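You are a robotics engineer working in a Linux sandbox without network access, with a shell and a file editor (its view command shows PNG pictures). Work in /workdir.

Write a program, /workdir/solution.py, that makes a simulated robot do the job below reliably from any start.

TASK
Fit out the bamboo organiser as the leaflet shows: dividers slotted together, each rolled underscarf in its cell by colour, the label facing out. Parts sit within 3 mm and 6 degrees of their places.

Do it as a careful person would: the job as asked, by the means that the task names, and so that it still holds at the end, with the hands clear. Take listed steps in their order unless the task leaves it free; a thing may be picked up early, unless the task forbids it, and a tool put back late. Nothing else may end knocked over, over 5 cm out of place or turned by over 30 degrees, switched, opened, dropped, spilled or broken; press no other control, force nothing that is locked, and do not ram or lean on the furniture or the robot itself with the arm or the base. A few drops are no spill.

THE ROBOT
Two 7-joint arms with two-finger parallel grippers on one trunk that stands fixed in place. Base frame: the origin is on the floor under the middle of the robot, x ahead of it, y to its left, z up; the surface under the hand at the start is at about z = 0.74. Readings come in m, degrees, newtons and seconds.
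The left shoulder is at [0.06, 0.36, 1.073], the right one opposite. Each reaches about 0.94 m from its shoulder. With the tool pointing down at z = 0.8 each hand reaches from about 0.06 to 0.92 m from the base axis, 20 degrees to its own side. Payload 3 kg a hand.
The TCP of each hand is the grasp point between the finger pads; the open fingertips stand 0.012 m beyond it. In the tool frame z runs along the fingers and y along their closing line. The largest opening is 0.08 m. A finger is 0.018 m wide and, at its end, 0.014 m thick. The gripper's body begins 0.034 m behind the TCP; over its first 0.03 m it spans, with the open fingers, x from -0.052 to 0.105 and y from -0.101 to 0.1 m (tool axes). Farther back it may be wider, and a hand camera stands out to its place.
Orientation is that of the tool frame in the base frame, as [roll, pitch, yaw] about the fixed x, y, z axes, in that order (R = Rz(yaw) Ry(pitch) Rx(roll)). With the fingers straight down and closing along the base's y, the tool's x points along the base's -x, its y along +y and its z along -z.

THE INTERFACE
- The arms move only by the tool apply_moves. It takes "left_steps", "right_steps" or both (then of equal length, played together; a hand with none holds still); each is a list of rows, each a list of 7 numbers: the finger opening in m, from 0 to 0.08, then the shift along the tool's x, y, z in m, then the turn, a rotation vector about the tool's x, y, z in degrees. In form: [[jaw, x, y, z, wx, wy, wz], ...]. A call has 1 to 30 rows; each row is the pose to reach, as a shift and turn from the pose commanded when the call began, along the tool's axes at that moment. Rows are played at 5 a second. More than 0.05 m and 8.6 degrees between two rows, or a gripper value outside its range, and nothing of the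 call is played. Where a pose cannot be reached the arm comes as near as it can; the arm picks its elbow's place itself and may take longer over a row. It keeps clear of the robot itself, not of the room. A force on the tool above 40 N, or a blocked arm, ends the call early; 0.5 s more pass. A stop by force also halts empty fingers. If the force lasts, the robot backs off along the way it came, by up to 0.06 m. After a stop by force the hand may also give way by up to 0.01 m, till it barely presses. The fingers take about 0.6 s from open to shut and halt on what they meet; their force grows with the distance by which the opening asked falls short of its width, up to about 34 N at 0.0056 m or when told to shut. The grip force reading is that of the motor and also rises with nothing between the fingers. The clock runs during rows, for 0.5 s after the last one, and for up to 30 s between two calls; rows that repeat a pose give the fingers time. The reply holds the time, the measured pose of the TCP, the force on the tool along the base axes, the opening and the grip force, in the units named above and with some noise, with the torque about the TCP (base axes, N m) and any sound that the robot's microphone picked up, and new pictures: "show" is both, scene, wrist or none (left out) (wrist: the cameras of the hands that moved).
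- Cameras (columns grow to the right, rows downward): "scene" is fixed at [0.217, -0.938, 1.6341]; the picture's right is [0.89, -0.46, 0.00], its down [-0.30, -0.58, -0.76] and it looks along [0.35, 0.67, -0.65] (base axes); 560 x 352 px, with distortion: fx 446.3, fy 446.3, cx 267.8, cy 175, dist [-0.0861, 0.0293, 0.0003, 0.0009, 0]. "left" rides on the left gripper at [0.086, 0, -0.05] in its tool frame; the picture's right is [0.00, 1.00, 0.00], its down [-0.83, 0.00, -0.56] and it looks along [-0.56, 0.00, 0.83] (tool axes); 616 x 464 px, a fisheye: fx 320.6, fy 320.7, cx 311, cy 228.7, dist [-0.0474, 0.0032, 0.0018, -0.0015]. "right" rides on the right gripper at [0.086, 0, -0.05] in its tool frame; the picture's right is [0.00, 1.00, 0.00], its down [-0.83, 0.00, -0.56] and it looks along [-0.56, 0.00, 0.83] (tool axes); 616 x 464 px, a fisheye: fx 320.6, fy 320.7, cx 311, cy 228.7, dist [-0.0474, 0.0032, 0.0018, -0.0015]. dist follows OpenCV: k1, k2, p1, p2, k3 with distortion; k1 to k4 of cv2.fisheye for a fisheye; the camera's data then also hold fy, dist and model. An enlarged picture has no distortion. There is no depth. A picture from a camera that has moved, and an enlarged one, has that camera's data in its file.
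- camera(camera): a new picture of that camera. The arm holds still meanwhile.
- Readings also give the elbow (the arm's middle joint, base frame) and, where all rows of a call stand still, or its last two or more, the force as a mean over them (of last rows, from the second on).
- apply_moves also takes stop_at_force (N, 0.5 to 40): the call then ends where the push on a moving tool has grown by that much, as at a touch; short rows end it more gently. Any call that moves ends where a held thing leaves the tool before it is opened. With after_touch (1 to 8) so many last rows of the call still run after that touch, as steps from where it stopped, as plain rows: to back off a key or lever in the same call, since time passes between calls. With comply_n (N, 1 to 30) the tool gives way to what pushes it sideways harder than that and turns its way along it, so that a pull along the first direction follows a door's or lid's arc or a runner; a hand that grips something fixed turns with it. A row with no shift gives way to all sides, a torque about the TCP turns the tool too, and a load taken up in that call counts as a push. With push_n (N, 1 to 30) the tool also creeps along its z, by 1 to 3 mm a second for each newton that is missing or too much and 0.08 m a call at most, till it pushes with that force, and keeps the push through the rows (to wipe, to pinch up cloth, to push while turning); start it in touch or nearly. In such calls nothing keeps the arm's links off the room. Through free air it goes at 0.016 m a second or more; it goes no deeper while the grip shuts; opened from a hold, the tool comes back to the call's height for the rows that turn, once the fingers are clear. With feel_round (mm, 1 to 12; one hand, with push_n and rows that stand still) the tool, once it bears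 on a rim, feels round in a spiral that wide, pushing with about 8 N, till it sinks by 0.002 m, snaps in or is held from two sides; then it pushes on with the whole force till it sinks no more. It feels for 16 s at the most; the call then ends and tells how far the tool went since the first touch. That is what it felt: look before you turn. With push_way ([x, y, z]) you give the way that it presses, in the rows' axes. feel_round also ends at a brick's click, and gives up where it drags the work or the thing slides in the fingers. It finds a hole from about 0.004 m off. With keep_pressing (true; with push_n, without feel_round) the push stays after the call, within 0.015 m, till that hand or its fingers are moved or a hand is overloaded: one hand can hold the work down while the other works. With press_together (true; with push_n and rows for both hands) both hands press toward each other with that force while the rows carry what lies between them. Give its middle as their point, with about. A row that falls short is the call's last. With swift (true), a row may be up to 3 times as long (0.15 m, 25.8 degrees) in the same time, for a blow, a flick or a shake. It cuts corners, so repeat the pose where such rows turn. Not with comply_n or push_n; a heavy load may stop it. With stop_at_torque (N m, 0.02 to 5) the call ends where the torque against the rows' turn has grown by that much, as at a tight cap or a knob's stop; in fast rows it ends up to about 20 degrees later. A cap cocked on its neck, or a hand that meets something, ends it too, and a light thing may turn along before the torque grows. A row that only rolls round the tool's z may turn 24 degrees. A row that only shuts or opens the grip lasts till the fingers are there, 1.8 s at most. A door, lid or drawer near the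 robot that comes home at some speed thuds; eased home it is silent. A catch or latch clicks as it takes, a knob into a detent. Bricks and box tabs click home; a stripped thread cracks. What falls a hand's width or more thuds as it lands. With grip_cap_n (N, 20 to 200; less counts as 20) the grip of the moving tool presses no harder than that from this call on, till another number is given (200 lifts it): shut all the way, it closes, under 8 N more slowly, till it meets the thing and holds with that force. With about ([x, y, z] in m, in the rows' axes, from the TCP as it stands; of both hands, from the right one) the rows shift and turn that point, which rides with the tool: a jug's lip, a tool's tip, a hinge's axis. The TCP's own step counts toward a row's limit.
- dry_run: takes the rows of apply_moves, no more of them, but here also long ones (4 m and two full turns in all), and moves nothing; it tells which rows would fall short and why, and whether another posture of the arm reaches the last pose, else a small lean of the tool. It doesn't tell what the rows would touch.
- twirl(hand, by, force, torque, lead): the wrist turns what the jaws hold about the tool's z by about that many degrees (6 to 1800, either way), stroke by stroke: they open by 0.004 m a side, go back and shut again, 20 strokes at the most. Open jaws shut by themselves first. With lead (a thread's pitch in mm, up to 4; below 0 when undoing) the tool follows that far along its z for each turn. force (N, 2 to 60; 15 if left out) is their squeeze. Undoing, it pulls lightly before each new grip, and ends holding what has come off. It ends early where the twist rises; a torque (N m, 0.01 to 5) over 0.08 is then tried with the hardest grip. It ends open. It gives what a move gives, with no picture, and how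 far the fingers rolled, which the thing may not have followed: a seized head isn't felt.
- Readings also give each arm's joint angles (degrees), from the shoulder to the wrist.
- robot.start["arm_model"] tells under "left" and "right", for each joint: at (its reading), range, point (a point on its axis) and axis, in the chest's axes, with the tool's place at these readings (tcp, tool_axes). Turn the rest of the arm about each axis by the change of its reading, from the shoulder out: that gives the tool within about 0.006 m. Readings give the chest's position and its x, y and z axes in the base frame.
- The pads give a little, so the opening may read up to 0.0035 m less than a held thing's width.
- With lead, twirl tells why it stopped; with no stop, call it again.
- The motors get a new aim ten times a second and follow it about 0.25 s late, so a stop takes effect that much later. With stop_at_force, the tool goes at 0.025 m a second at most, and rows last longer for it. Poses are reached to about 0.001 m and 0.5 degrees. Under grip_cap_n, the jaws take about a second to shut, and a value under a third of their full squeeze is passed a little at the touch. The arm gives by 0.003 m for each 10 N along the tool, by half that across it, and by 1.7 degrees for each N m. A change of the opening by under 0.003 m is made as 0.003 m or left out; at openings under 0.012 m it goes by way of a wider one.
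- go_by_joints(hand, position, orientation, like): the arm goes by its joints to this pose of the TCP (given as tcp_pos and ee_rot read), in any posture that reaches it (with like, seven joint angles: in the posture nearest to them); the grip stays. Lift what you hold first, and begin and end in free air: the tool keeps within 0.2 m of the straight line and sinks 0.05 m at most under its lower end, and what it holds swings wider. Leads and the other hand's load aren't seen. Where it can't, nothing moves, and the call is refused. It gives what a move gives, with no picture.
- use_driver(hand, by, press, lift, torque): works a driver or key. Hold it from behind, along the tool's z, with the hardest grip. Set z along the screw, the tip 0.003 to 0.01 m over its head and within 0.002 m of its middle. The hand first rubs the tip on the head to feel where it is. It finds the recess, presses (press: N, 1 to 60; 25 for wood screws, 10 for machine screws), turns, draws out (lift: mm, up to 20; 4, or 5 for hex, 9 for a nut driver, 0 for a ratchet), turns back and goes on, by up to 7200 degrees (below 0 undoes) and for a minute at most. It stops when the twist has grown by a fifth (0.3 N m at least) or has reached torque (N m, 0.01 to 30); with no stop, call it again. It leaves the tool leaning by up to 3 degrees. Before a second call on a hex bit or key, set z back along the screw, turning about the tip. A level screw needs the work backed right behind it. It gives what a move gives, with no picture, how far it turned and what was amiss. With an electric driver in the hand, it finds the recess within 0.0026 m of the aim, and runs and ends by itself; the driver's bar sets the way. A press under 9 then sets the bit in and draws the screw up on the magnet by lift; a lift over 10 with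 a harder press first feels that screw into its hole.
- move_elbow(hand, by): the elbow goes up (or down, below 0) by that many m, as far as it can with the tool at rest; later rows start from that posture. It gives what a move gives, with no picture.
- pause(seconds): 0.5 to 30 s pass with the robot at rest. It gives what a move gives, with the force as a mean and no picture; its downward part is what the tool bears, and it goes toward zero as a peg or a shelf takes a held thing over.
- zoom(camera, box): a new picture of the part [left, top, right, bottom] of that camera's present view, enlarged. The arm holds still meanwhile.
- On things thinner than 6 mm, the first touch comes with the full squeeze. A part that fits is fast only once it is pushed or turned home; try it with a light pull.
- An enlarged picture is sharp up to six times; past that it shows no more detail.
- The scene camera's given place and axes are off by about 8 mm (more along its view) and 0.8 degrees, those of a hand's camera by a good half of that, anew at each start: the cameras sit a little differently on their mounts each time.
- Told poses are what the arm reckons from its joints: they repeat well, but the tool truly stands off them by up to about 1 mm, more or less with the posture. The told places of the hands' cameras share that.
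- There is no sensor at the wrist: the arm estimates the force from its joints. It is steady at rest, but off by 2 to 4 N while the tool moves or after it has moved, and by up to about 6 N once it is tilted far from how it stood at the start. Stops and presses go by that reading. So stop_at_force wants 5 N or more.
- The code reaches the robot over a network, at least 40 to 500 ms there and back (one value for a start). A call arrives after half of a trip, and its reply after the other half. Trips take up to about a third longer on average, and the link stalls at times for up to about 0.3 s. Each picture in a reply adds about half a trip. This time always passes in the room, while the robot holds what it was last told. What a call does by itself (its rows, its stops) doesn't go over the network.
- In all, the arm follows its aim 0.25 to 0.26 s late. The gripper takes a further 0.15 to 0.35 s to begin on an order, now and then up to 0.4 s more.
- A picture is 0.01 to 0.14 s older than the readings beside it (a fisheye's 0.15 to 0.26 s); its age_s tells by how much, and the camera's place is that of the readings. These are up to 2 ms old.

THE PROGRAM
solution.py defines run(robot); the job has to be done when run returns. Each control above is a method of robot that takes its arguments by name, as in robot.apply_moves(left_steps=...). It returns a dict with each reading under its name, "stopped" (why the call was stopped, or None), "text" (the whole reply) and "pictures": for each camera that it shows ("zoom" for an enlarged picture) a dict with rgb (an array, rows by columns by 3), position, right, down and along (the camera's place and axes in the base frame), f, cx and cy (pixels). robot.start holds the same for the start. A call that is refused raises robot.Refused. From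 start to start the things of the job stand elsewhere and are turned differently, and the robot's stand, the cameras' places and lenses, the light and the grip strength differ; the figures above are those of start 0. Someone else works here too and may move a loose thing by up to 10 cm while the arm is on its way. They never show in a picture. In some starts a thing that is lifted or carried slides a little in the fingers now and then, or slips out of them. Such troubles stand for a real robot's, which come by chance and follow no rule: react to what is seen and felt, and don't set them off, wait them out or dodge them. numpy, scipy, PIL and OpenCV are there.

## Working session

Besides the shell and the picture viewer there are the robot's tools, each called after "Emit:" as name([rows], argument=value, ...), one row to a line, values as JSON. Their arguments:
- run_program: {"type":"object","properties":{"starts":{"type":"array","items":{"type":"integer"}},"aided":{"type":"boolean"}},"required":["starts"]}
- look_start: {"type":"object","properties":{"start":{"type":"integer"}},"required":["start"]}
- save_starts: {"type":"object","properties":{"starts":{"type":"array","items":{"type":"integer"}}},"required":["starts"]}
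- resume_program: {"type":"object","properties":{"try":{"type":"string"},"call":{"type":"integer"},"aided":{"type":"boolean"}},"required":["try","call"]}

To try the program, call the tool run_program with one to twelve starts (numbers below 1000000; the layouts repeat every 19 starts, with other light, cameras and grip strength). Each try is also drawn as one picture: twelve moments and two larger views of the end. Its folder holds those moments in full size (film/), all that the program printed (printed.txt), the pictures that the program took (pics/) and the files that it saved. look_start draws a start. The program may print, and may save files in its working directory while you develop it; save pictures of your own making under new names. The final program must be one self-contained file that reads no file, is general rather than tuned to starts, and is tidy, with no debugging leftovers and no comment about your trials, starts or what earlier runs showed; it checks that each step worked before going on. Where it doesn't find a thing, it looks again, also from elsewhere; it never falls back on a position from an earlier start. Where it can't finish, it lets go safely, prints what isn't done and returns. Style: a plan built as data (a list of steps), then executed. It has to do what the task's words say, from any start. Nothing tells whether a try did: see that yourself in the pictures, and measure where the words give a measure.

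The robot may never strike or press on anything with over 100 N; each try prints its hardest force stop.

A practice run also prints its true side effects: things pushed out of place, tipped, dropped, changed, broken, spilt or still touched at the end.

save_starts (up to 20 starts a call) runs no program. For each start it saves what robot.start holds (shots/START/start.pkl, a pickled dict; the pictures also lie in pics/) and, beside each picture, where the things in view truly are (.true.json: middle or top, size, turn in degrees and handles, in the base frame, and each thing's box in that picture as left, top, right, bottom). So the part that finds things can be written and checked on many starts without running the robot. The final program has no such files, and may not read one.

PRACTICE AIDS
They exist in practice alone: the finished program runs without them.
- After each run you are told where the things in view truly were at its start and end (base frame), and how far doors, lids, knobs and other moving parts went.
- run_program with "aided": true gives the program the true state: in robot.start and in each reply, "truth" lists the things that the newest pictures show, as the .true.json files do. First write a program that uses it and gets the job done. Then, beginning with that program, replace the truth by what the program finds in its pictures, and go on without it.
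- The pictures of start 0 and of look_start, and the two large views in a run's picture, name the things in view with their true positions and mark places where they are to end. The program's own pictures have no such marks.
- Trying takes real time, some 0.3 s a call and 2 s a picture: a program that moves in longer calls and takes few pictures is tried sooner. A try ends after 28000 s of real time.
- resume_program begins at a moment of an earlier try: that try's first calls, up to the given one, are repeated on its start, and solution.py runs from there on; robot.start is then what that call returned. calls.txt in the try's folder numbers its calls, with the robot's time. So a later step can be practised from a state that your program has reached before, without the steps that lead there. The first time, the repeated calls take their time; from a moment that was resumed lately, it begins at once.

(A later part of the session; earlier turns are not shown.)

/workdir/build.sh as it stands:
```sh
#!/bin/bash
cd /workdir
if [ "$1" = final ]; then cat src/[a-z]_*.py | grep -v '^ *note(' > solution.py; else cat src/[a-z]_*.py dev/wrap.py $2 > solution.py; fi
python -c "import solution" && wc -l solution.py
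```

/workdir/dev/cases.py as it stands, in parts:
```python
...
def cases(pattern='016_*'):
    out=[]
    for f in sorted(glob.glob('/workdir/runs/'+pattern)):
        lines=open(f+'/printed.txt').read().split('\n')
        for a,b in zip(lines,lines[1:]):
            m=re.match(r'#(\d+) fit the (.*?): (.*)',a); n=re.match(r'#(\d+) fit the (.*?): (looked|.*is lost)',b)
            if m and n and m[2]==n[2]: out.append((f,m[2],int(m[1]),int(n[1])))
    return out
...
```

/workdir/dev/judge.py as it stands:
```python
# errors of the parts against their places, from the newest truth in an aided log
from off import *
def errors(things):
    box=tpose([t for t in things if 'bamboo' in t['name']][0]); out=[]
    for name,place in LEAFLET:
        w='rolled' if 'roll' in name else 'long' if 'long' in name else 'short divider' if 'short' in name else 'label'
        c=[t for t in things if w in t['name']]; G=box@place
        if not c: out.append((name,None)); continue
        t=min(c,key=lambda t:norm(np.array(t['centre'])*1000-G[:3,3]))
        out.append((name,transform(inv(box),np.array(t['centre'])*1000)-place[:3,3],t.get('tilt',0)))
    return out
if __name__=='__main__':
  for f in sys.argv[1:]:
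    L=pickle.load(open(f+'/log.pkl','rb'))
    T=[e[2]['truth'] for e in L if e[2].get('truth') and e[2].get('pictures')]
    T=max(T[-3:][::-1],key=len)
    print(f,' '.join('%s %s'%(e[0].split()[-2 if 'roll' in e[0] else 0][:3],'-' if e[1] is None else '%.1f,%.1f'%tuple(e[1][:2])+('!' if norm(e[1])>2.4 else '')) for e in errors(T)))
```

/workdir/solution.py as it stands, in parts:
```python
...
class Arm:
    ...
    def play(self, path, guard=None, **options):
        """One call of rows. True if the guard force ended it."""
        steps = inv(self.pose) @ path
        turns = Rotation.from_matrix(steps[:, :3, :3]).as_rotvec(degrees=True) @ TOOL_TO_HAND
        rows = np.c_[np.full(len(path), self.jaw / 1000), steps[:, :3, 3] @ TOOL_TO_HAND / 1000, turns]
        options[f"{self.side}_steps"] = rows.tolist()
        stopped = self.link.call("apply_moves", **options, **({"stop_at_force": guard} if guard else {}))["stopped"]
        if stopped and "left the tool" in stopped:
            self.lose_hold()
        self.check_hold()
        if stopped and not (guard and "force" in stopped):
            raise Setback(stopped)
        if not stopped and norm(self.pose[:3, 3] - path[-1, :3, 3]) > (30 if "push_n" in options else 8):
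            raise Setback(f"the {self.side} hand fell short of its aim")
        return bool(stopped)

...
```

Emit:
run_program(starts=[102,103,104,105,106,107,108,109,110,111])

```text
start 102: the program ran to its end; ended at 741 s after 274 calls; force stops 0; side effects: none; picture: runs/035_start102/film.png
truly, at the start (base frame, m): bamboo organiser middle [0.613, 0.15, 0.765], turned 81.0 degrees; long divider middle [0.503, 0.502, 0.765], turned -8.0 degrees; short divider middle [0.492, 0.426, 0.765], turned -8.0 degrees; long divider middle [0.498, 0.464, 0.765], turned -8.0 degrees; short divider middle [0.487, 0.389, 0.765], turned -8.0 degrees; label card middle [0.482, 0.351, 0.768], turned -8.0 degrees; rolled underscarf middle [0.584, -0.162, 0.774], turned 72.0 degrees; rolled underscarf middle [0.722, -0.26, 0.774], turned 3.0 degrees; rolled underscarf middle [0.44, -0.004, 0.774], turned -169.0 degrees; rolled underscarf middle [0.786, -0.036, 0.774], turned -118.0 degrees; rolled underscarf middle [0.505, -0.22, 0.774], turned -113.0 degrees; rolled underscarf middle [0.631, -0.069, 0.774], turned 176.0 degrees; rolled underscarf middle [0.462, -0.127, 0.774], turned -90.0 degrees; rolled underscarf middle [0.605, -0.276, 0.774], turned 176.0 degrees; rolled underscarf middle [0.769, -0.148, 0.774], turned -136.0 degrees; short arm middle [0.524, -0.315, 0.754], turned 0.0 degrees
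truly, at the end (base frame, m): bamboo organiser middle [0.615, 0.147, 0.765], turned 81.0 degrees; long divider middle [0.639, 0.143, 0.768], turned -99.0 degrees; short divider middle [0.607, 0.116, 0.768], turned -9.0 degrees; long divider middle [0.585, 0.152, 0.768], turned -99.0 degrees; short divider middle [0.617, 0.179, 0.768], turned -9.0 degrees; label card middle [0.585, 0.291, 0.741], turned 15.0 degrees; rolled underscarf middle [0.657, 0.075, 0.782], turned 51.0 degrees; rolled underscarf middle [0.666, 0.138, 0.782], turned 35.0 degrees; rolled underscarf middle [0.677, 0.202, 0.782], turned 157.0 degrees; rolled underscarf middle [0.603, 0.084, 0.782], turned -118.0 degrees; rolled underscarf middle [0.613, 0.146, 0.782], turned -102.0 degrees; rolled underscarf middle [0.623, 0.211, 0.782], turned 177.0 degrees; rolled underscarf middle [0.547, 0.093, 0.782], turned -70.0 degrees; rolled underscarf middle [0.558, 0.155, 0.782], turned -143.0 degrees; rolled underscarf middle [0.568, 0.218, 0.782], turned -105.0 degrees; short arm middle [0.524, -0.359, 0.754], turned 0.0 degrees
fit the white roll: the white roll is no longer between the fingers
fit the label: the label is no longer between the fingers
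fit the label: neither hand can bring the label to its place
fit the label: neither hand can bring the label to its place
fit the label: neither hand can bring the label to its place
fit the label: neither hand can bring the label to its place
fit the label: neither hand can bring the label to its place
Not done: fit the label; inspect the organiser; clear the hands

start 103: the program ran to its end; ended at 592 s after 252 calls; force stops 0; side effects: none; picture: runs/035_start103/film.png
truly, at the start (base frame, m): bamboo organiser middle [0.713, 0.158, 0.765], turned -86.0 degrees; long divider middle [0.733, 0.459, 0.765], turned -35.0 degrees; short divider middle [0.689, 0.396, 0.765], turned -35.0 degrees; long divider middle [0.711, 0.427, 0.765], turned -35.0 degrees; short divider middle [0.668, 0.365, 0.765], turned -35.0 degrees; label card middle [0.646, 0.334, 0.768], turned -35.0 degrees; rolled underscarf middle [0.59, -0.088, 0.774], turned 146.0 degrees; rolled underscarf middle [0.767, -0.196, 0.774], turned 105.0 degrees; rolled underscarf middle [0.548, 0.1, 0.774], turned 87.0 degrees; rolled underscarf middle [0.786, -0.026, 0.774], turned -147.0 degrees; rolled underscarf middle [0.392, -0.19, 0.774], turned -102.0 degrees; rolled underscarf middle [0.708, -0.006, 0.774], turned -23.0 degrees; rolled underscarf middle [0.394, -0.04, 0.774], turned -139.0 degrees; rolled underscarf middle [0.683, -0.246, 0.774], turned -162.0 degrees; rolled underscarf middle [0.678, -0.124, 0.774], turned 36.0 degrees; short arm middle [0.574, -0.315, 0.754], turned 0.0 degrees
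truly, at the end (base frame, m): bamboo organiser middle [0.714, 0.153, 0.765], turned -86.0 degrees; long divider middle [0.689, 0.151, 0.768], turned -86.0 degrees; short divider middle [0.714, 0.185, 0.768], turned 5.0 degrees; long divider middle [0.744, 0.155, 0.768], turned -86.0 degrees; short divider middle [0.719, 0.121, 0.768], turned 4.0 degrees; label card middle [0.627, 0.146, 0.775], turned -86.0 degrees; rolled underscarf middle [0.657, 0.213, 0.782], turned 170.0 degrees; rolled underscarf middle [0.661, 0.149, 0.782], turned 139.0 degrees; rolled underscarf middle [0.666, 0.084, 0.782], turned 62.0 degrees; rolled underscarf middle [0.711, 0.216, 0.782], turned -52.0 degrees; rolled underscarf middle [0.717, 0.154, 0.782], turned -78.0 degrees; rolled underscarf middle [0.721, 0.089, 0.782], turned 21.0 degrees; rolled underscarf middle [0.767, 0.221, 0.782], turned -105.0 degrees; rolled underscarf middle [0.771, 0.158, 0.782], turned -118.0 degrees; rolled underscarf middle [0.777, 0.094, 0.782], turned 10.0 degrees
All parts are seen to sit in their places.

start 104: the program ran to its end; ended at 610 s after 239 calls; force stops 0; side effects: none; picture: runs/035_start104/film.png
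truly, at the start (base frame, m): bamboo organiser middle [0.632, 0.031, 0.765], turned -101.0 degrees; long divider middle [0.646, 0.328, 0.765], turned -26.0 degrees; short divider middle [0.613, 0.26, 0.765], turned -26.0 degrees; long divider middle [0.63, 0.294, 0.765], turned -26.0 degrees; short divider middle [0.597, 0.225, 0.765], turned -26.0 degrees; label card middle [0.58, 0.191, 0.768], turned -26.0 degrees; rolled underscarf middle [0.716, -0.231, 0.774], turned -10.0 degrees; rolled underscarf middle [0.905, -0.236, 0.774], turned 125.0 degrees; rolled underscarf middle [0.579, -0.142, 0.774], turned -167.0 degrees; rolled underscarf middle [0.751, -0.147, 0.774], turned -56.0 degrees; rolled underscarf middle [0.553, -0.349, 0.774], turned -26.0 degrees; rolled underscarf middle [0.654, -0.152, 0.774], turned -26.0 degrees; rolled underscarf middle [0.464, -0.109, 0.774], turned -147.0 degrees; rolled underscarf middle [0.591, -0.237, 0.774], turned -95.0 degrees; rolled underscarf middle [0.816, -0.234, 0.774], turned 47.0 degrees; divider rack middle [0.613, 0.26, 0.748], turned -116.0 degrees
truly, at the end (base frame, m): bamboo organiser middle [0.634, 0.029, 0.765], turned -102.0 degrees; long divider middle [0.609, 0.034, 0.768], turned -102.0 degrees; short divider middle [0.643, 0.06, 0.768], turned -11.0 degrees; long divider middle [0.663, 0.023, 0.768], turned -102.0 degrees; short divider middle [0.63, -0.003, 0.768], turned -12.0 degrees; label card middle [0.548, 0.047, 0.775], turned -101.0 degrees; rolled underscarf middle [0.595, 0.103, 0.782], turned 9.0 degrees; rolled underscarf middle [0.582, 0.039, 0.782], turned 143.0 degrees; rolled underscarf middle [0.571, -0.024, 0.782], turned -88.0 degrees; rolled underscarf middle [0.65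, 0.09, 0.782], turned -48.0 degrees; rolled underscarf middle [0.636, 0.027, 0.782], turned 2.0 degrees; rolled underscarf middle [0.624, -0.034, 0.782], turned -18.0 degrees; rolled underscarf middle [0.704, 0.079, 0.782], turned -158.0 degrees; rolled underscarf middle [0.689, 0.018, 0.782], turned -117.0 degrees; rolled underscarf middle [0.677, -0.046, 0.782], turned 65.0 degrees
All parts are seen to sit in their places.

start 105: the program ran to its end; ended at 690 s after 261 calls; force stops 0; side effects: none; picture: runs/035_start105/film.png
truly, at the start (base frame, m): bamboo organiser middle [0.736, 0.075, 0.765], turned -19.0 degrees; long divider middle [0.725, 0.406, 0.765], turned 26.0 degrees; short divider middle [0.758, 0.338, 0.765], turned 26.0 degrees; long divider middle [0.742, 0.372, 0.765], turned 26.0 degrees; short divider middle [0.775, 0.303, 0.765], turned 26.0 degrees; label card middle [0.792, 0.269, 0.768], turned 26.0 degrees; rolled underscarf middle [0.698, -0.212, 0.774], turned 60.0 degrees; rolled underscarf middle [0.886, -0.321, 0.774], turned -91.0 degrees; rolled underscarf middle [0.563, -0.079, 0.774], turned -180.0 degrees; rolled underscarf middle [0.834, -0.123, 0.774], turned -3.0 degrees; rolled underscarf middle [0.497, -0.226, 0.774], turned 135.0 degrees; rolled underscarf middle [0.673, -0.137, 0.774], turned 169.0 degrees; rolled underscarf middle [0.604, -0.182, 0.774], turned 102.0 degrees; rolled underscarf middle [0.763, -0.298, 0.774], turned 91.0 degrees; rolled underscarf middle [0.778, -0.21, 0.774], turned 14.0 degrees; short arm middle [0.624, -0.415, 0.754], turned 0.0 degrees
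truly, at the end (base frame, m): bamboo organiser middle [0.735, 0.069, 0.765], turned -19.0 degrees; long divider middle [0.727, 0.046, 0.768], turned -19.0 degrees; short divider middle [0.705, 0.083, 0.768], turned -109.0 degrees; long divider middle [0.745, 0.098, 0.768], turned -19.0 degrees; short divider middle [0.766, 0.062, 0.768], turned -109.0 degrees; label card middle [0.707, -0.014, 0.775], turned -19.0 degrees; rolled underscarf middle [0.656, 0.041, 0.782], turned 80.0 degrees; rolled underscarf middle [0.716, 0.02, 0.782], turned -61.0 degrees; rolled underscarf middle [0.777, -0.002, 0.782], turned -179.0 degrees; rolled underscarf middle [0.676, 0.093, 0.782], turned 18.0 degrees; rolled underscarf middle [0.734, 0.07, 0.782], turned 76.0 degrees; rolled underscarf middle [0.796, 0.05, 0.782], turned 170.0 degrees; rolled underscarf middle [0.693, 0.145, 0.782], turned 12.0 degrees; rolled underscarf middle [0.752, 0.122, 0.782], turned 51.0 degrees; rolled underscarf middle [0.814, 0.102, 0.782], turned 64.0 degrees
All parts are seen to sit in their places.

start 106: the program ran to its end; ended at 579 s after 278 calls; force stops 0; side effects: none; picture: runs/035_start106/film.png
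truly, at the start (base frame, m): bamboo organiser middle [0.554, 0.056, 0.765], turned 108.0 degrees; long divider middle [0.578, 0.401, 0.765], turned 19.0 degrees; short divider middle [0.602, 0.329, 0.765], turned 19.0 degrees; long divider middle [0.59, 0.365, 0.765], turned 19.0 degrees; short divider middle [0.615, 0.293, 0.765], turned 19.0 degrees; label card middle [0.627, 0.257, 0.768], turned 19.0 degrees; rolled underscarf middle [0.618, -0.218, 0.774], turned 88.0 degrees; rolled underscarf middle [0.855, -0.203, 0.774], turned -110.0 degrees; rolled underscarf middle [0.506, -0.122, 0.774], turned -169.0 degrees; rolled underscarf middle [0.706, -0.134, 0.774], turned -33.0 degrees; rolled underscarf middle [0.498, -0.315, 0.774], turned 49.0 degrees; rolled underscarf middle [0.608, -0.13, 0.774], turned -8.0 degrees; rolled underscarf middle [0.46, -0.212, 0.774], turned 18.0 degrees; rolled underscarf middle [0.69, -0.359, 0.774], turned -116.0 degrees; rolled underscarf middle [0.708, -0.26, 0.774], turned 13.0 degrees; divider rack middle [0.602, 0.329, 0.748], turned -71.0 degrees
truly, at the end (base frame, m): bamboo organiser middle [0.555, 0.052, 0.765], turned 108.0 degrees; long divider middle [0.579, 0.06, 0.768], turned -72.0 degrees; short divider middle [0.563, 0.021, 0.768], turned 18.0 degrees; long divider middle [0.527, 0.043, 0.768], turned -72.0 degrees; short divider middle [0.543, 0.082, 0.768], turned 18.0 degrees; label card middle [0.638, 0.078, 0.775], turned 108.0 degrees; rolled underscarf middle [0.624, 0.007, 0.782], turned 116.0 degrees; rolled underscarf middle [0.604, 0.068, 0.782], turned -92.0 degrees; rolled underscarf middle [0.584, 0.129, 0.782], turned -121.0 degrees; rolled underscarf middle [0.571, -0.009, 0.782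], turned -15.0 degrees; rolled underscarf middle [0.551, 0.051, 0.782], turned 97.0 degrees; rolled underscarf middle [0.532, 0.112, 0.782], turned -71.0 degrees; rolled underscarf middle [0.519, -0.026, 0.782], turned 42.0 degrees; rolled underscarf middle [0.499, 0.034, 0.782], turned -78.0 degrees; rolled underscarf middle [0.481, 0.096, 0.782], turned 61.0 degrees; short arm middle [0.524, -0.415, 0.754], turned 0.0 degrees
fit the green roll: the green roll is not where it was
All parts are seen to sit in their places.

start 107: the program ran to its end; ended at 578 s after 242 calls; force stops 0; side effects: none; picture: runs/035_start107/film.png
truly, at the start (base frame, m): bamboo organiser middle [0.659, 0.074, 0.765], turned 170.0 degrees; long divider middle [0.609, 0.387, 0.765], turned 14.0 degrees; short divider middle [0.628, 0.313, 0.765], turned 14.0 degrees; long divider middle [0.618, 0.35, 0.765], turned 14.0 degrees; short divider middle [0.637, 0.276, 0.765], turned 14.0 degrees; label card middle [0.646, 0.24, 0.768], turned 14.0 degrees; rolled underscarf middle [0.587, -0.238, 0.774], turned 83.0 degrees; rolled underscarf middle [0.878, -0.209, 0.774], turned 0.0 degrees; rolled underscarf middle [0.567, -0.111, 0.774], turned 80.0 degrees; rolled underscarf middle [0.78, -0.098, 0.774], turned -161.0 degrees; rolled underscarf middle [0.47, -0.33, 0.774], turned 27.0 degrees; rolled underscarf middle [0.658, -0.148, 0.774], turned -35.0 degrees; rolled underscarf middle [0.384, -0.141, 0.774], turned 177.0 degrees; rolled underscarf middle [0.682, -0.334, 0.774], turned 29.0 degrees; rolled underscarf middle [0.663, -0.251, 0.774], turned 96.0 degrees; divider rack middle [0.628, 0.313, 0.748], turned -76.0 degrees
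truly, at the end (base frame, m): bamboo organiser middle [0.661, 0.068, 0.765], turned 170.0 degrees; long divider middle [0.666, 0.093, 0.768], turned -10.0 degrees; short divider middle [0.692, 0.061, 0.768], turned -100.0 degrees; long divider middle [0.656, 0.039, 0.768], turned -10.0 degrees; short divider middle [0.629, 0.072, 0.768], turned -101.0 degrees; label card middle [0.677, 0.154, 0.775], turned 170.0 degrees; rolled underscarf middle [0.732, 0.108, 0.782], turned 72.0 degrees; rolled underscarf middle [0.671, 0.119, 0.782], turned 20.0 degrees; rolled underscarf middle [0.607, 0.131, 0.782], turned 80.0 degrees; rolled underscarf middle [0.724, 0.054, 0.782], turned -112.0 degrees; rolled underscarf middle [0.661, 0.065, 0.782], turned 66.0 degrees; rolled underscarf middle [0.597, 0.077, 0.782], turned -6.0 degrees; rolled underscarf middle [0.714, 0.0, 0.782], turned -153.0 degrees; rolled underscarf middle [0.65, 0.011, 0.782], turned 99.0 degrees; rolled underscarf middle [0.587, 0.022, 0.782], turned 96.0 degrees
All parts are seen to sit in their places.

start 108: the program ran to its end; ended at 582 s after 250 calls; force stops 0; side effects: none; picture: runs/035_start108/film.png
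truly, at the start (base frame, m): bamboo organiser middle [0.672, 0.064, 0.765], turned 82.0 degrees; long divider middle [0.745, 0.406, 0.765], turned 17.0 degrees; short divider middle [0.767, 0.333, 0.765], turned 17.0 degrees; long divider middle [0.756, 0.37, 0.765], turned 17.0 degrees; short divider middle [0.778, 0.297, 0.765], turned 17.0 degrees; label card middle [0.789, 0.26, 0.768], turned 17.0 degrees; rolled underscarf middle [0.709, -0.188, 0.774], turned 80.0 degrees; rolled underscarf middle [0.796, -0.316, 0.774], turned 36.0 degrees; rolled underscarf middle [0.493, -0.16, 0.774], turned -65.0 degrees; rolled underscarf middle [0.714, -0.118, 0.774], turned -9.0 degrees; rolled underscarf middle [0.593, -0.323, 0.774], turned -21.0 degrees; rolled underscarf middle [0.6, -0.139, 0.774], turned 101.0 degrees; rolled underscarf middle [0.618, -0.216, 0.774], turned 20.0 degrees; rolled underscarf middle [0.711, -0.334, 0.774], turned 62.0 degrees; rolled underscarf middle [0.783, -0.193, 0.774], turned 64.0 degrees; short arm middle [0.574, -0.415, 0.754], turned 0.0 degrees
truly, at the end (base frame, m): bamboo organiser middle [0.673, 0.061, 0.765], turned 82.0 degrees; long divider middle [0.697, 0.057, 0.768], turned -98.0 degrees; short divider middle [0.665, 0.03, 0.768], turned -9.0 degrees; long divider middle [0.643, 0.065, 0.768], turned -98.0 degrees; short divider middle [0.675, 0.092, 0.768], turned -8.0 degrees; label card middle [0.759, 0.047, 0.775], turned 82.0 degrees; rolled underscarf middle [0.715, -0.011, 0.782], turned 112.0 degrees; rolled underscarf middle [0.725, 0.053, 0.782], turned 48.0 degrees; rolled underscarf middle [0.733, 0.116, 0.782], turned -64.0 degrees; rolled underscarf middle [0.661, -0.003, 0.782], turned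 -38.0 degrees; rolled underscarf middle [0.67, 0.061, 0.782], turned 10.0 degrees; rolled underscarf middle [0.679, 0.125, 0.782], turned 152.0 degrees; rolled underscarf middle [0.607, 0.006, 0.782], turned -19.0 degrees; rolled underscarf middle [0.616, 0.068, 0.782], turned 103.0 degrees; rolled underscarf middle [0.626, 0.132, 0.782], turned 94.0 degrees
All parts are seen to sit in their places.

start 109: the program ran to its end; ended at 580 s after 264 calls; force stops 0; side effects: none; picture: runs/035_start109/film.png
truly, at the start (base frame, m): bamboo organiser middle [0.658, 0.109, 0.765], turned -99.0 degrees; long divider middle [0.585, 0.433, 0.765], turned 15.0 degrees; short divider middle [0.604, 0.359, 0.765], turned 15.0 degrees; long divider middle [0.595, 0.396, 0.765], turned 15.0 degrees; short divider middle [0.614, 0.322, 0.765], turned 15.0 degrees; label card middle [0.623, 0.286, 0.768], turned 15.0 degrees; rolled underscarf middle [0.538, -0.157, 0.774], turned 105.0 degrees; rolled underscarf middle [0.687, -0.259, 0.774], turned 135.0 degrees; rolled underscarf middle [0.485, -0.065, 0.774], turned 56.0 degrees; rolled underscarf middle [0.733, -0.061, 0.774], turned -133.0 degrees; rolled underscarf middle [0.613, -0.233, 0.774], turned -82.0 degrees; rolled underscarf middle [0.617, -0.097, 0.774], turned -44.0 degrees; rolled underscarf middle [0.476, -0.264, 0.774], turned 27.0 degrees; rolled underscarf middle [0.608, -0.299, 0.774], turned -178.0 degrees; rolled underscarf middle [0.761, -0.135, 0.774], turned 84.0 degrees; divider rack middle [0.604, 0.359, 0.748], turned -75.0 degrees
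truly, at the end (base frame, m): bamboo organiser middle [0.66, 0.104, 0.765], turned -99.0 degrees; long divider middle [0.635, 0.108, 0.768], turned -99.0 degrees; short divider middle [0.667, 0.135, 0.768], turned -9.0 degrees; long divider middle [0.689, 0.1, 0.768], turned -99.0 degrees; short divider middle [0.657, 0.073, 0.768], turned -9.0 degrees; label card middle [0.574, 0.117, 0.775], turned -99.0 degrees; rolled underscarf middle [0.618, 0.175, 0.782], turned 136.0 degrees; rolled underscarf middle [0.608, 0.113, 0.782], turned 156.0 degrees; rolled underscarf middle [0.597, 0.049, 0.782], turned 57.0 degrees; rolled underscarf middle [0.672, 0.167, 0.782], turned -112.0 degrees; rolled underscarf middle [0.662, 0.105, 0.782], turned -62.0 degrees; rolled underscarf middle [0.653, 0.04, 0.782], turned -44.0 degrees; rolled underscarf middle [0.727, 0.158, 0.782], turned 54.0 degrees; rolled underscarf middle [0.717, 0.095, 0.782], turned 143.0 degrees; rolled underscarf middle [0.706, 0.032, 0.782], turned 45.0 degrees; short arm middle [0.524, -0.365, 0.754], turned 0.0 degrees
fit the green roll: the green roll is not where it was
All parts are seen to sit in their places.

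start 110: the program ran to its end; ended at 601 s after 257 calls; force stops 0; side effects: none; picture: runs/035_start110/film.png
truly, at the start (base frame, m): bamboo organiser middle [0.672, 0.076, 0.765], turned 172.0 degrees; long divider middle [0.593, 0.394, 0.765], turned 38.0 degrees; short divider middle [0.639, 0.334, 0.765], turned 38.0 degrees; long divider middle [0.616, 0.364, 0.765], turned 38.0 degrees; short divider middle [0.662, 0.304, 0.765], turned 38.0 degrees; label card middle [0.685, 0.274, 0.768], turned 38.0 degrees; rolled underscarf middle [0.626, -0.23, 0.774], turned 114.0 degrees; rolled underscarf middle [0.788, -0.306, 0.774], turned 118.0 degrees; rolled underscarf middle [0.52, -0.097, 0.774], turned -5.0 degrees; rolled underscarf middle [0.751, -0.098, 0.774], turned 77.0 degrees; rolled underscarf middle [0.381, -0.163, 0.774], turned 164.0 degrees; rolled underscarf middle [0.622, -0.076, 0.774], turned -55.0 degrees; rolled underscarf middle [0.456, -0.195, 0.774], turned 106.0 degrees; rolled underscarf middle [0.667, -0.318, 0.774], turned -4.0 degrees; rolled underscarf middle [0.811, -0.232, 0.774], turned 78.0 degrees; short arm middle [0.574, -0.415, 0.754], turned 0.0 degrees
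truly, at the end (base frame, m): bamboo organiser middle [0.674, 0.071, 0.765], turned 172.0 degrees; long divider middle [0.678, 0.096, 0.768], turned -8.0 degrees; short divider middle [0.706, 0.065, 0.768], turned -98.0 degrees; long divider middle [0.67, 0.042, 0.768], turned -8.0 degrees; short divider middle [0.643, 0.074, 0.768], turned -98.0 degrees; label card middle [0.686, 0.158, 0.775], turned 172.0 degrees; rolled underscarf middle [0.745, 0.114, 0.782], turned -34.0 degrees; rolled underscarf middle [0.68, 0.123, 0.782], turned 160.0 degrees; rolled underscarf middle [0.618, 0.132, 0.782], turned 7.0 degrees; rolled underscarf middle [0.737, 0.059, 0.782], turned -52.0 degrees; rolled underscarf middle [0.674, 0.069, 0.782], turned 136.0 degrees; rolled underscarf middle [0.611, 0.078, 0.782], turned -90.0 degrees; rolled underscarf middle [0.73, 0.004, 0.782], turned 128.0 degrees; rolled underscarf middle [0.666, 0.014, 0.782], turned 38.0 degrees; rolled underscarf middle [0.602, 0.024, 0.782], turned 69.0 degrees
fit the purple roll: the purple roll is not where it was
All parts are seen to sit in their places.

start 111: the program ran to its end; ended at 618 s after 282 calls; force stops 0; side effects: none; picture: runs/035_start111/film.png
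truly, at the start (base frame, m): bamboo organiser middle [0.685, 0.165, 0.765], turned 25.0 degrees; long divider middle [0.727, 0.513, 0.765], turned -18.0 degrees; short divider middle [0.704, 0.441, 0.765], turned -18.0 degrees; long divider middle [0.716, 0.477, 0.765], turned -18.0 degrees; short divider middle [0.692, 0.404, 0.765], turned -18.0 degrees; label card middle [0.681, 0.368, 0.768], turned -18.0 degrees; rolled underscarf middle [0.771, -0.113, 0.774], turned 76.0 degrees; rolled underscarf middle [0.851, -0.227, 0.774], turned 129.0 degrees; rolled underscarf middle [0.623, -0.054, 0.774], turned -71.0 degrees; rolled underscarf middle [0.855, -0.06, 0.774], turned 142.0 degrees; rolled underscarf middle [0.575, -0.225, 0.774], turned -152.0 degrees; rolled underscarf middle [0.864, 0.046, 0.774], turned 92.0 degrees; rolled underscarf middle [0.496, -0.03, 0.774], turned -126.0 degrees; rolled underscarf middle [0.684, -0.135, 0.774], turned 108.0 degrees; rolled underscarf middle [0.756, -0.032, 0.774], turned -94.0 degrees; short arm middle [0.624, -0.315, 0.754], turned 0.0 degrees
truly, at the end (base frame, m): bamboo organiser middle [0.688, 0.163, 0.765], turned 24.0 degrees; long divider middle [0.698, 0.14, 0.768], turned 25.0 degrees; short divider middle [0.657, 0.152, 0.768], turned -66.0 degrees; long divider middle [0.675, 0.191, 0.768], turned 24.0 degrees; short divider middle [0.715, 0.179, 0.768], turned -65.0 degrees; label card middle [0.723, 0.083, 0.775], turned 24.0 degrees; rolled underscarf middle [0.651, 0.088, 0.782], turned 150.0 degrees; rolled underscarf middle [0.71, 0.114, 0.782], turned -157.0 degrees; rolled underscarf middle [0.767, 0.14, 0.782], turned -47.0 degrees; rolled underscarf middle [0.628, 0.138, 0.782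], turned -143.0 degrees; rolled underscarf middle [0.687, 0.164, 0.782], turned -128.0 degrees; rolled underscarf middle [0.745, 0.191, 0.782], turned -173.0 degrees; rolled underscarf middle [0.605, 0.189, 0.782], turned -101.0 degrees; rolled underscarf middle [0.664, 0.217, 0.782], turned 122.0 degrees; rolled underscarf middle [0.722, 0.243, 0.782], turned -79.0 degrees
fit the tan roll: the tan roll is not seen to sit in its place
fit the brown roll: the brown roll is not seen to sit in its place
All parts are seen to sit in their places.
```

```bash
cd /workdir; cp solution.py /tmp/final_035.py; cat > dev/judge2.py <<'E'
# paste: start, box x y yaw, then x y of: long, short, long, short, label, nine rolls (mm)
import sys,numpy as np
P=dict(white=(-64,-55),tan=(0,-55),brown=(64,-55),pink=(-64,0),red=(0,0),purple=(64,0),green=(-64,55),blue=(0,55),black=(64,55))
for l in sys.stdin:
    v=np.array(l.split(),float); n=int(v[0]); b=v[1:3]; q=v[4:].reshape(-1,2)
    r=q[5:]; T=np.array(list(P.values()),float)
    A=np.r_[q[:4],r]-b; a0=np.radians(v[3]); best=None
    for a in a0+np.radians(np.arange(-.5,.51,.1)):
        R=np.array([[np.cos(a),-np.sin(a)],[np.sin(a),np.cos(a)]]); u=(q-b)@R-[0,3]
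        G=np.array([(0,27.5*np.sign(u[0,1])),(32*np.sign(u[1,0]),0),(0,27.5*np.sign(u[2,1])),(32*np.sign(u[3,0]),0),(0,-90.3),*T])
        e=np.linalg.norm(u-G,axis=1)
        if best is None or (e**2).sum()<(best**2).sum(): best=e
    print(n,'dividers %.1f label %.1f rolls'%(best[:4].max(),best[4]),best[5:].round(1))
E
python dev/judge2.py <<'E'
103 714 153 -86 689 151 714 185 744 155 719 121 627 146 657 213 661 149 666 84 711 216 717 154 721 89 767 221 771 158 777 94
104 634 29 -102 609 34 643 60 663 23 630 -3 548 47 595 103 582 39 571 -24 650 90 636 27 624 -34 704 79 689 18 677 -46
105 735 69 -19 727 46 705 83 745 98 766 62 707 -14 656 41 716 20 777 -2 676 93 734 70 796 50 693 145 752 122 814 102
106 555 52 108 579 60 563 21 527 43 543 82 638 78 624 7 604 68 584 129 571 -9 551 51 532 112 519 -26 499 34 481 96
107 661 68 170 666 93 692 61 656 39 629 72 677 154 732 108 671 119 607 131 724 54 661 65 597 77 714 0 650 11 587 22
108 673 61 82 697 57 665 30 643 65 675 92 759 47 715 -11 725 53 733 116 661 -3 670 61 679 125 607 6 616 68 626 132
109 660 104 -99 635 108 667 135 689 100 657 73 574 117 618 175 608 113 597 49 672 167 662 105 653 40 727 158 717 95 706 32
110 674 71 172 678 96 706 65 670 42 643 74 686 158 745 114 680 123 618 132 737 59 674 69 611 78 730 4 666 14 602 24
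111 688 163 24 698 140 657 152 675 191 715 179 723 83 651 88 710 114 767 140 628 138 687 164 745 191 605 189 664 217 722 243
E
grep -H "no longer" runs/0[01]*/printed.txt runs/035*/printed.txt | sed 's/printed.txt//; s/runs.//; s/fit the.*: the//; s/is no longer.*//' | awk -F/ '{a[$1]=a[$1] $2} END {for (k in a) print k, a[k]}' | sort | cut -c1-150 | head -40; tail -32 runs/035_start102/calls.txt | tr '\n' ';' | sed 's/apply_moves//g'; ls runs/035_start102/pics | tail -70 | grep png | tr '\n' ' '
```

```text
103 dividers 0.6 label 0.2 rolls [0.3 1.2 1.6 1.4 0.8 1.1 0.4 0.9 0.3]
104 dividers 1.0 label 0.6 rolls [1.3 1.2 1.3 1.1 1.7 0.3 0.9 1.9 1. ]
105 dividers 1.0 label 1.2 rolls [1.4 1.7 1.3 0.4 2.7 0.7 0.9 2.8 0.8]
106 dividers 1.2 label 0.6 rolls [0.2 0.6 1.1 1.1 1.1 0.7 0.6 0.8 1. ]
107 dividers 1.7 label 0.4 rolls [1.3 0.7 0.5 0.7 0.5 0.7 0.6 0.6 0.8]
108 dividers 1.1 label 1.3 rolls [1.1 0.7 1.1 1.2 0.4 0.5 0.7 1.5 1.3]
109 dividers 1.4 label 0.7 rolls [0.7 1.1 1.6 1.  1.8 0.3 0.3 0.3 1.3]
110 dividers 1.8 label 0.7 rolls [0.7 1.5 0.4 0.1 1.1 1.1 1.  0.5 1.3]
111 dividers 1.0 label 0.9 rolls [1.3 1.7 1.9 1.6 1.8 1.  1.1 1.1 1.1]
015_start18 :#51  first long divider :#233  red roll 
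016_start57 :#132  black roll :#146  pink roll :#159  red roll :#187  white roll :#212  brown roll 
016_start59 :#56  first long divider :#71  second short divider :#86  first short divider :#101  label 
016_start60 :#73  second short divider :#88  first short divider 
016_start62 :#55  first long divider :#69  second short divider :#90  label 
016_start63 :#106  green roll :#121  blue roll :#135  black roll :#150  pink roll :#165  red roll :#195  white roll :#210  tan roll :#226  brown roll 
016_start64 :#108  green roll :#124  blue roll :#138  black roll :#165  red roll :#228  label 
016_start66 :#36  second long divider :#50  first long divider :#65  second short divider :#82  first short divider :#97  label 
016_start67 :#118  blue roll :#142  pink roll :#170  purple roll :#186  white roll 
016_start71 :#115  green roll :#141  black roll :#158  pink roll :#185  purple roll :#201  white roll 
016_start72 :#106  green roll :#145  pink roll :#174  purple roll :#203  tan roll :#218  brown roll :#233  label 
017_start76 :#74  second short divider :#91  first short divider 
017_start77 :#42  second long divider :#92  second short divider 
017_start78 :#37  second long divider :#73  first long divider 
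017_start79 :#42  second long divider :#122  first short divider 
017_start80 :#72  second short divider :#89  first short divider 
017_start81 :#39  second long divider :#94  first long divider 
017_start82 :#39  second long divider :#67  first long divider 
017_start83 :#39  second long divider 
018_start84 :#156  black roll :#186  pink roll :#213  red roll :#269  tan roll 
018_start85 :#53  first long divider :#172  pink roll :#201  red roll :#214  red roll :#279  tan roll :#293  tan roll 
018_start86 :#107  green roll 
018_start87 :#111  green roll :#166  blue roll :#277  tan roll 
018_start88 :#109  green roll :#172  blue roll :#200  black roll :#276  purple roll 
018_start89 :#88  first short divider :#147  black roll 
035_start102 : white roll : label 
243 639.2 s ;244 643.1 s ;245 644.3 s ;246 649.8 s ;247 651.0 s ;248 654.6 s ;249 655.8 s ;250 663.7 s ;251 665.0 s ;252 668.8 s ;253 670.0 s ;254 675.6 s ;255 676.8 s ;256 680.4 s ;257 681.7 s ;258 689.3 s ;259 690.5 s ;260 694.5 s ;261 695.7 s ;262 701.2 s ;263 702.4 s ;264 705.9 s ;265 707.1 s ;266 714.8 s ;267 716.0 s ;268 720.0 s ;269 721.1 s ;270 726.6 s ;271 727.9 s ;272 731.5 s ;273 732.7 s ;274 741.0 s ;215_right.png 223_right.png 225_right.png 228_right.png 230_right.png 232_right.png 238_right.png 243_right.png 245_right.png 251_right.png 256_right.png 259_left.png 265_left.png 270_left.png 272_left.png 280_left.png 282_left.png 284_left.png 286_left.png 289_left.png 291_left.png 293_left.png 295_left.png 298_left.png 300_left.png 302_left.png 304_left.png 306_left.png 308_left.png 311_left.png 313_left.png 315_left.png 317_left.png 319_left.png 321_left.png 
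```

View /workdir/runs/035_start102/film.png

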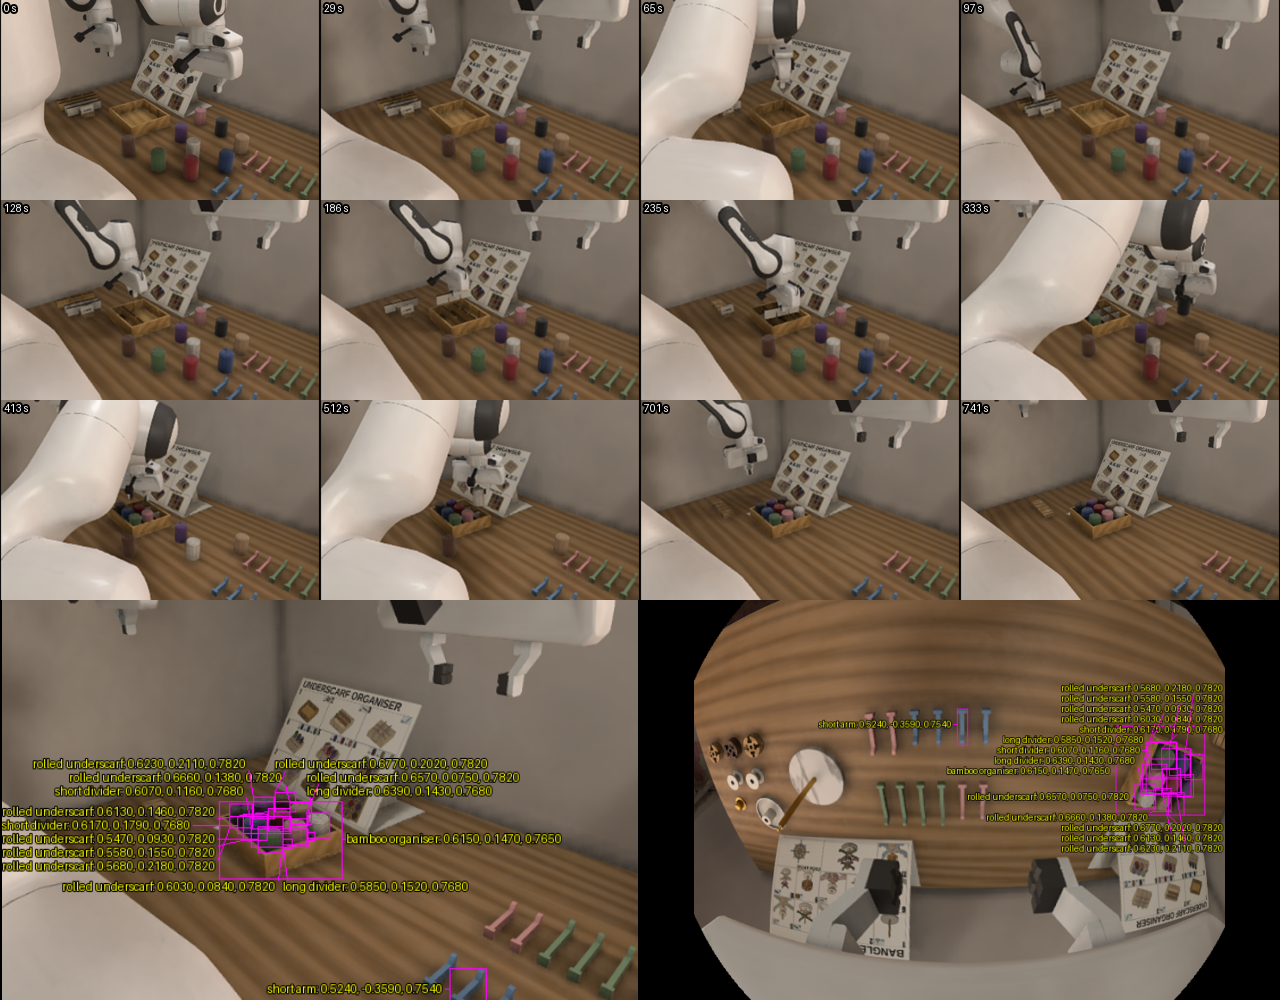

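```bash
cd /workdir; ./build.sh dev; sed -i 's/for name,place in LEAFLET:/for name,place in LEAFLET.items():/' dev/judge.py
```

```text
1715 solution.py
```

Emit:
run_program(starts=[102,105,111], aided=true)

```text
start 102: the program ran to its end; ended at 640 s after 242 calls; force stops 0; side effects: none; picture: runs/036_start102/film.png
truly, at the start (base frame, m): bamboo organiser middle [0.613, 0.15, 0.765], turned 81.0 degrees; long divider middle [0.503, 0.502, 0.765], turned -8.0 degrees; short divider middle [0.492, 0.426, 0.765], turned -8.0 degrees; long divider middle [0.498, 0.464, 0.765], turned -8.0 degrees; short divider middle [0.487, 0.389, 0.765], turned -8.0 degrees; label card middle [0.482, 0.351, 0.768], turned -8.0 degrees; rolled underscarf middle [0.584, -0.162, 0.774], turned 72.0 degrees; rolled underscarf middle [0.722, -0.26, 0.774], turned 3.0 degrees; rolled underscarf middle [0.44, -0.004, 0.774], turned -169.0 degrees; rolled underscarf middle [0.786, -0.036, 0.774], turned -118.0 degrees; rolled underscarf middle [0.505, -0.22, 0.774], turned -113.0 degrees; rolled underscarf middle [0.631, -0.069, 0.774], turned 176.0 degrees; rolled underscarf middle [0.462, -0.127, 0.774], turned -90.0 degrees; rolled underscarf middle [0.605, -0.276, 0.774], turned 176.0 degrees; rolled underscarf middle [0.769, -0.148, 0.774], turned -136.0 degrees; short arm middle [0.524, -0.315, 0.754], turned 0.0 degrees
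truly, at the end (base frame, m): bamboo organiser middle [0.615, 0.147, 0.765], turned 81.0 degrees; long divider middle [0.639, 0.143, 0.768], turned -99.0 degrees; short divider middle [0.606, 0.116, 0.768], turned -9.0 degrees; long divider middle [0.585, 0.152, 0.768], turned -99.0 degrees; short divider middle [0.617, 0.179, 0.768], turned -9.0 degrees; label card middle [0.702, 0.134, 0.775], turned 81.0 degrees; rolled underscarf middle [0.655, 0.074, 0.782], turned 82.0 degrees; rolled underscarf middle [0.666, 0.138, 0.782], turned 32.0 degrees; rolled underscarf middle [0.677, 0.202, 0.782], turned 152.0 degrees; rolled underscarf middle [0.602, 0.083, 0.782], turned -118.0 degrees; rolled underscarf middle [0.612, 0.148, 0.782], turned -98.0 degrees; rolled underscarf middle [0.622, 0.21, 0.782], turned 177.0 degrees; rolled underscarf middle [0.547, 0.093, 0.782], turned -69.0 degrees; rolled underscarf middle [0.559, 0.155, 0.782], turned -143.0 degrees; rolled underscarf middle [0.568, 0.218, 0.782], turned -104.0 degrees; short arm middle [0.524, -0.359, 0.754], turned 0.0 degrees
#242 All parts are seen to sit in their places.
#242 cpu 20 real 320

start 105: the program ran to its end; ended at 714 s after 270 calls; force stops 0; side effects: none; picture: runs/036_start105/film.png
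truly, at the start (base frame, m): bamboo organiser middle [0.736, 0.075, 0.765], turned -19.0 degrees; long divider middle [0.725, 0.406, 0.765], turned 26.0 degrees; short divider middle [0.758, 0.338, 0.765], turned 26.0 degrees; long divider middle [0.742, 0.372, 0.765], turned 26.0 degrees; short divider middle [0.775, 0.303, 0.765], turned 26.0 degrees; label card middle [0.792, 0.269, 0.768], turned 26.0 degrees; rolled underscarf middle [0.698, -0.212, 0.774], turned 60.0 degrees; rolled underscarf middle [0.886, -0.321, 0.774], turned -91.0 degrees; rolled underscarf middle [0.563, -0.079, 0.774], turned -180.0 degrees; rolled underscarf middle [0.834, -0.123, 0.774], turned -3.0 degrees; rolled underscarf middle [0.497, -0.226, 0.774], turned 135.0 degrees; rolled underscarf middle [0.673, -0.137, 0.774], turned 169.0 degrees; rolled underscarf middle [0.604, -0.182, 0.774], turned 102.0 degrees; rolled underscarf middle [0.763, -0.298, 0.774], turned 91.0 degrees; rolled underscarf middle [0.778, -0.21, 0.774], turned 14.0 degrees; short arm middle [0.624, -0.415, 0.754], turned 0.0 degrees
truly, at the end (base frame, m): bamboo organiser middle [0.738, 0.071, 0.765], turned -19.0 degrees; long divider middle [0.73, 0.047, 0.768], turned -19.0 degrees; short divider middle [0.709, 0.084, 0.768], turned -109.0 degrees; long divider middle [0.748, 0.099, 0.768], turned -19.0 degrees; short divider middle [0.769, 0.063, 0.768], turned -109.0 degrees; label card middle [0.71, -0.013, 0.775], turned -19.0 degrees; rolled underscarf middle [0.66, 0.042, 0.782], turned 111.0 degrees; rolled underscarf middle [0.72, 0.022, 0.782], turned -61.0 degrees; rolled underscarf middle [0.781, 0.0, 0.782], turned -179.0 degrees; rolled underscarf middle [0.679, 0.094, 0.782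], turned 26.0 degrees; rolled underscarf middle [0.738, 0.072, 0.782], turned 83.0 degrees; rolled underscarf middle [0.799, 0.051, 0.782], turned -90.0 degrees; rolled underscarf middle [0.696, 0.145, 0.782], turned 92.0 degrees; rolled underscarf middle [0.756, 0.125, 0.782], turned 51.0 degrees; rolled underscarf middle [0.816, 0.104, 0.782], turned 74.0 degrees
#154 fit the pink roll: the pink roll is no longer between the fingers
#270 All parts are seen to sit in their places.
#270 cpu 28 real 350

start 111: the program ran to its end; ended at 1097 s after 450 calls; force stops 0; side effects: none; picture: runs/036_start111/film.png
truly, at the start (base frame, m): bamboo organiser middle [0.685, 0.165, 0.765], turned 25.0 degrees; long divider middle [0.727, 0.513, 0.765], turned -18.0 degrees; short divider middle [0.704, 0.441, 0.765], turned -18.0 degrees; long divider middle [0.716, 0.477, 0.765], turned -18.0 degrees; short divider middle [0.692, 0.404, 0.765], turned -18.0 degrees; label card middle [0.681, 0.368, 0.768], turned -18.0 degrees; rolled underscarf middle [0.771, -0.113, 0.774], turned 76.0 degrees; rolled underscarf middle [0.851, -0.227, 0.774], turned 129.0 degrees; rolled underscarf middle [0.623, -0.054, 0.774], turned -71.0 degrees; rolled underscarf middle [0.855, -0.06, 0.774], turned 142.0 degrees; rolled underscarf middle [0.575, -0.225, 0.774], turned -152.0 degrees; rolled underscarf middle [0.864, 0.046, 0.774], turned 92.0 degrees; rolled underscarf middle [0.496, -0.03, 0.774], turned -126.0 degrees; rolled underscarf middle [0.684, -0.135, 0.774], turned 108.0 degrees; rolled underscarf middle [0.756, -0.032, 0.774], turned -94.0 degrees; short arm middle [0.624, -0.315, 0.754], turned 0.0 degrees
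truly, at the end (base frame, m): bamboo organiser middle [0.69, 0.167, 0.765], turned 26.0 degrees; long divider middle [0.701, 0.145, 0.768], turned 26.0 degrees; short divider middle [0.66, 0.156, 0.768], turned -64.0 degrees; long divider middle [0.677, 0.194, 0.768], turned 26.0 degrees; short divider middle [0.717, 0.184, 0.768], turned -64.0 degrees; label card middle [0.728, 0.088, 0.786], turned 26.0 degrees; rolled underscarf middle [0.655, 0.09, 0.782], turned 162.0 degrees; rolled underscarf middle [0.713, 0.118, 0.782], turned -165.0 degrees; rolled underscarf middle [0.769, 0.147, 0.782], turned -46.0 degrees; rolled underscarf middle [0.632, 0.139, 0.782], turned -129.0 degrees; rolled underscarf middle [0.687, 0.17, 0.782], turned -126.0 degrees; rolled underscarf middle [0.746, 0.198, 0.782], turned -92.0 degrees; rolled underscarf middle [0.607, 0.19, 0.782], turned -95.0 degrees; rolled underscarf middle [0.664, 0.217, 0.782], turned 124.0 degrees; rolled underscarf middle [0.721, 0.247, 0.782], turned -57.0 degrees
#288 fit the label: the label is not seen to sit in its place
#321 fit the label: neither hand can bring the label to its place
#353 fit the label: neither hand can bring the label to its place
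#385 fit the label: neither hand can bring the label to its place
#417 fit the label: neither hand can bring the label to its place
#449 fit the label: neither hand can bring the label to its place
#450 Not done: fit the label; inspect the organiser; clear the hands
#450 cpu 140 real 628
```

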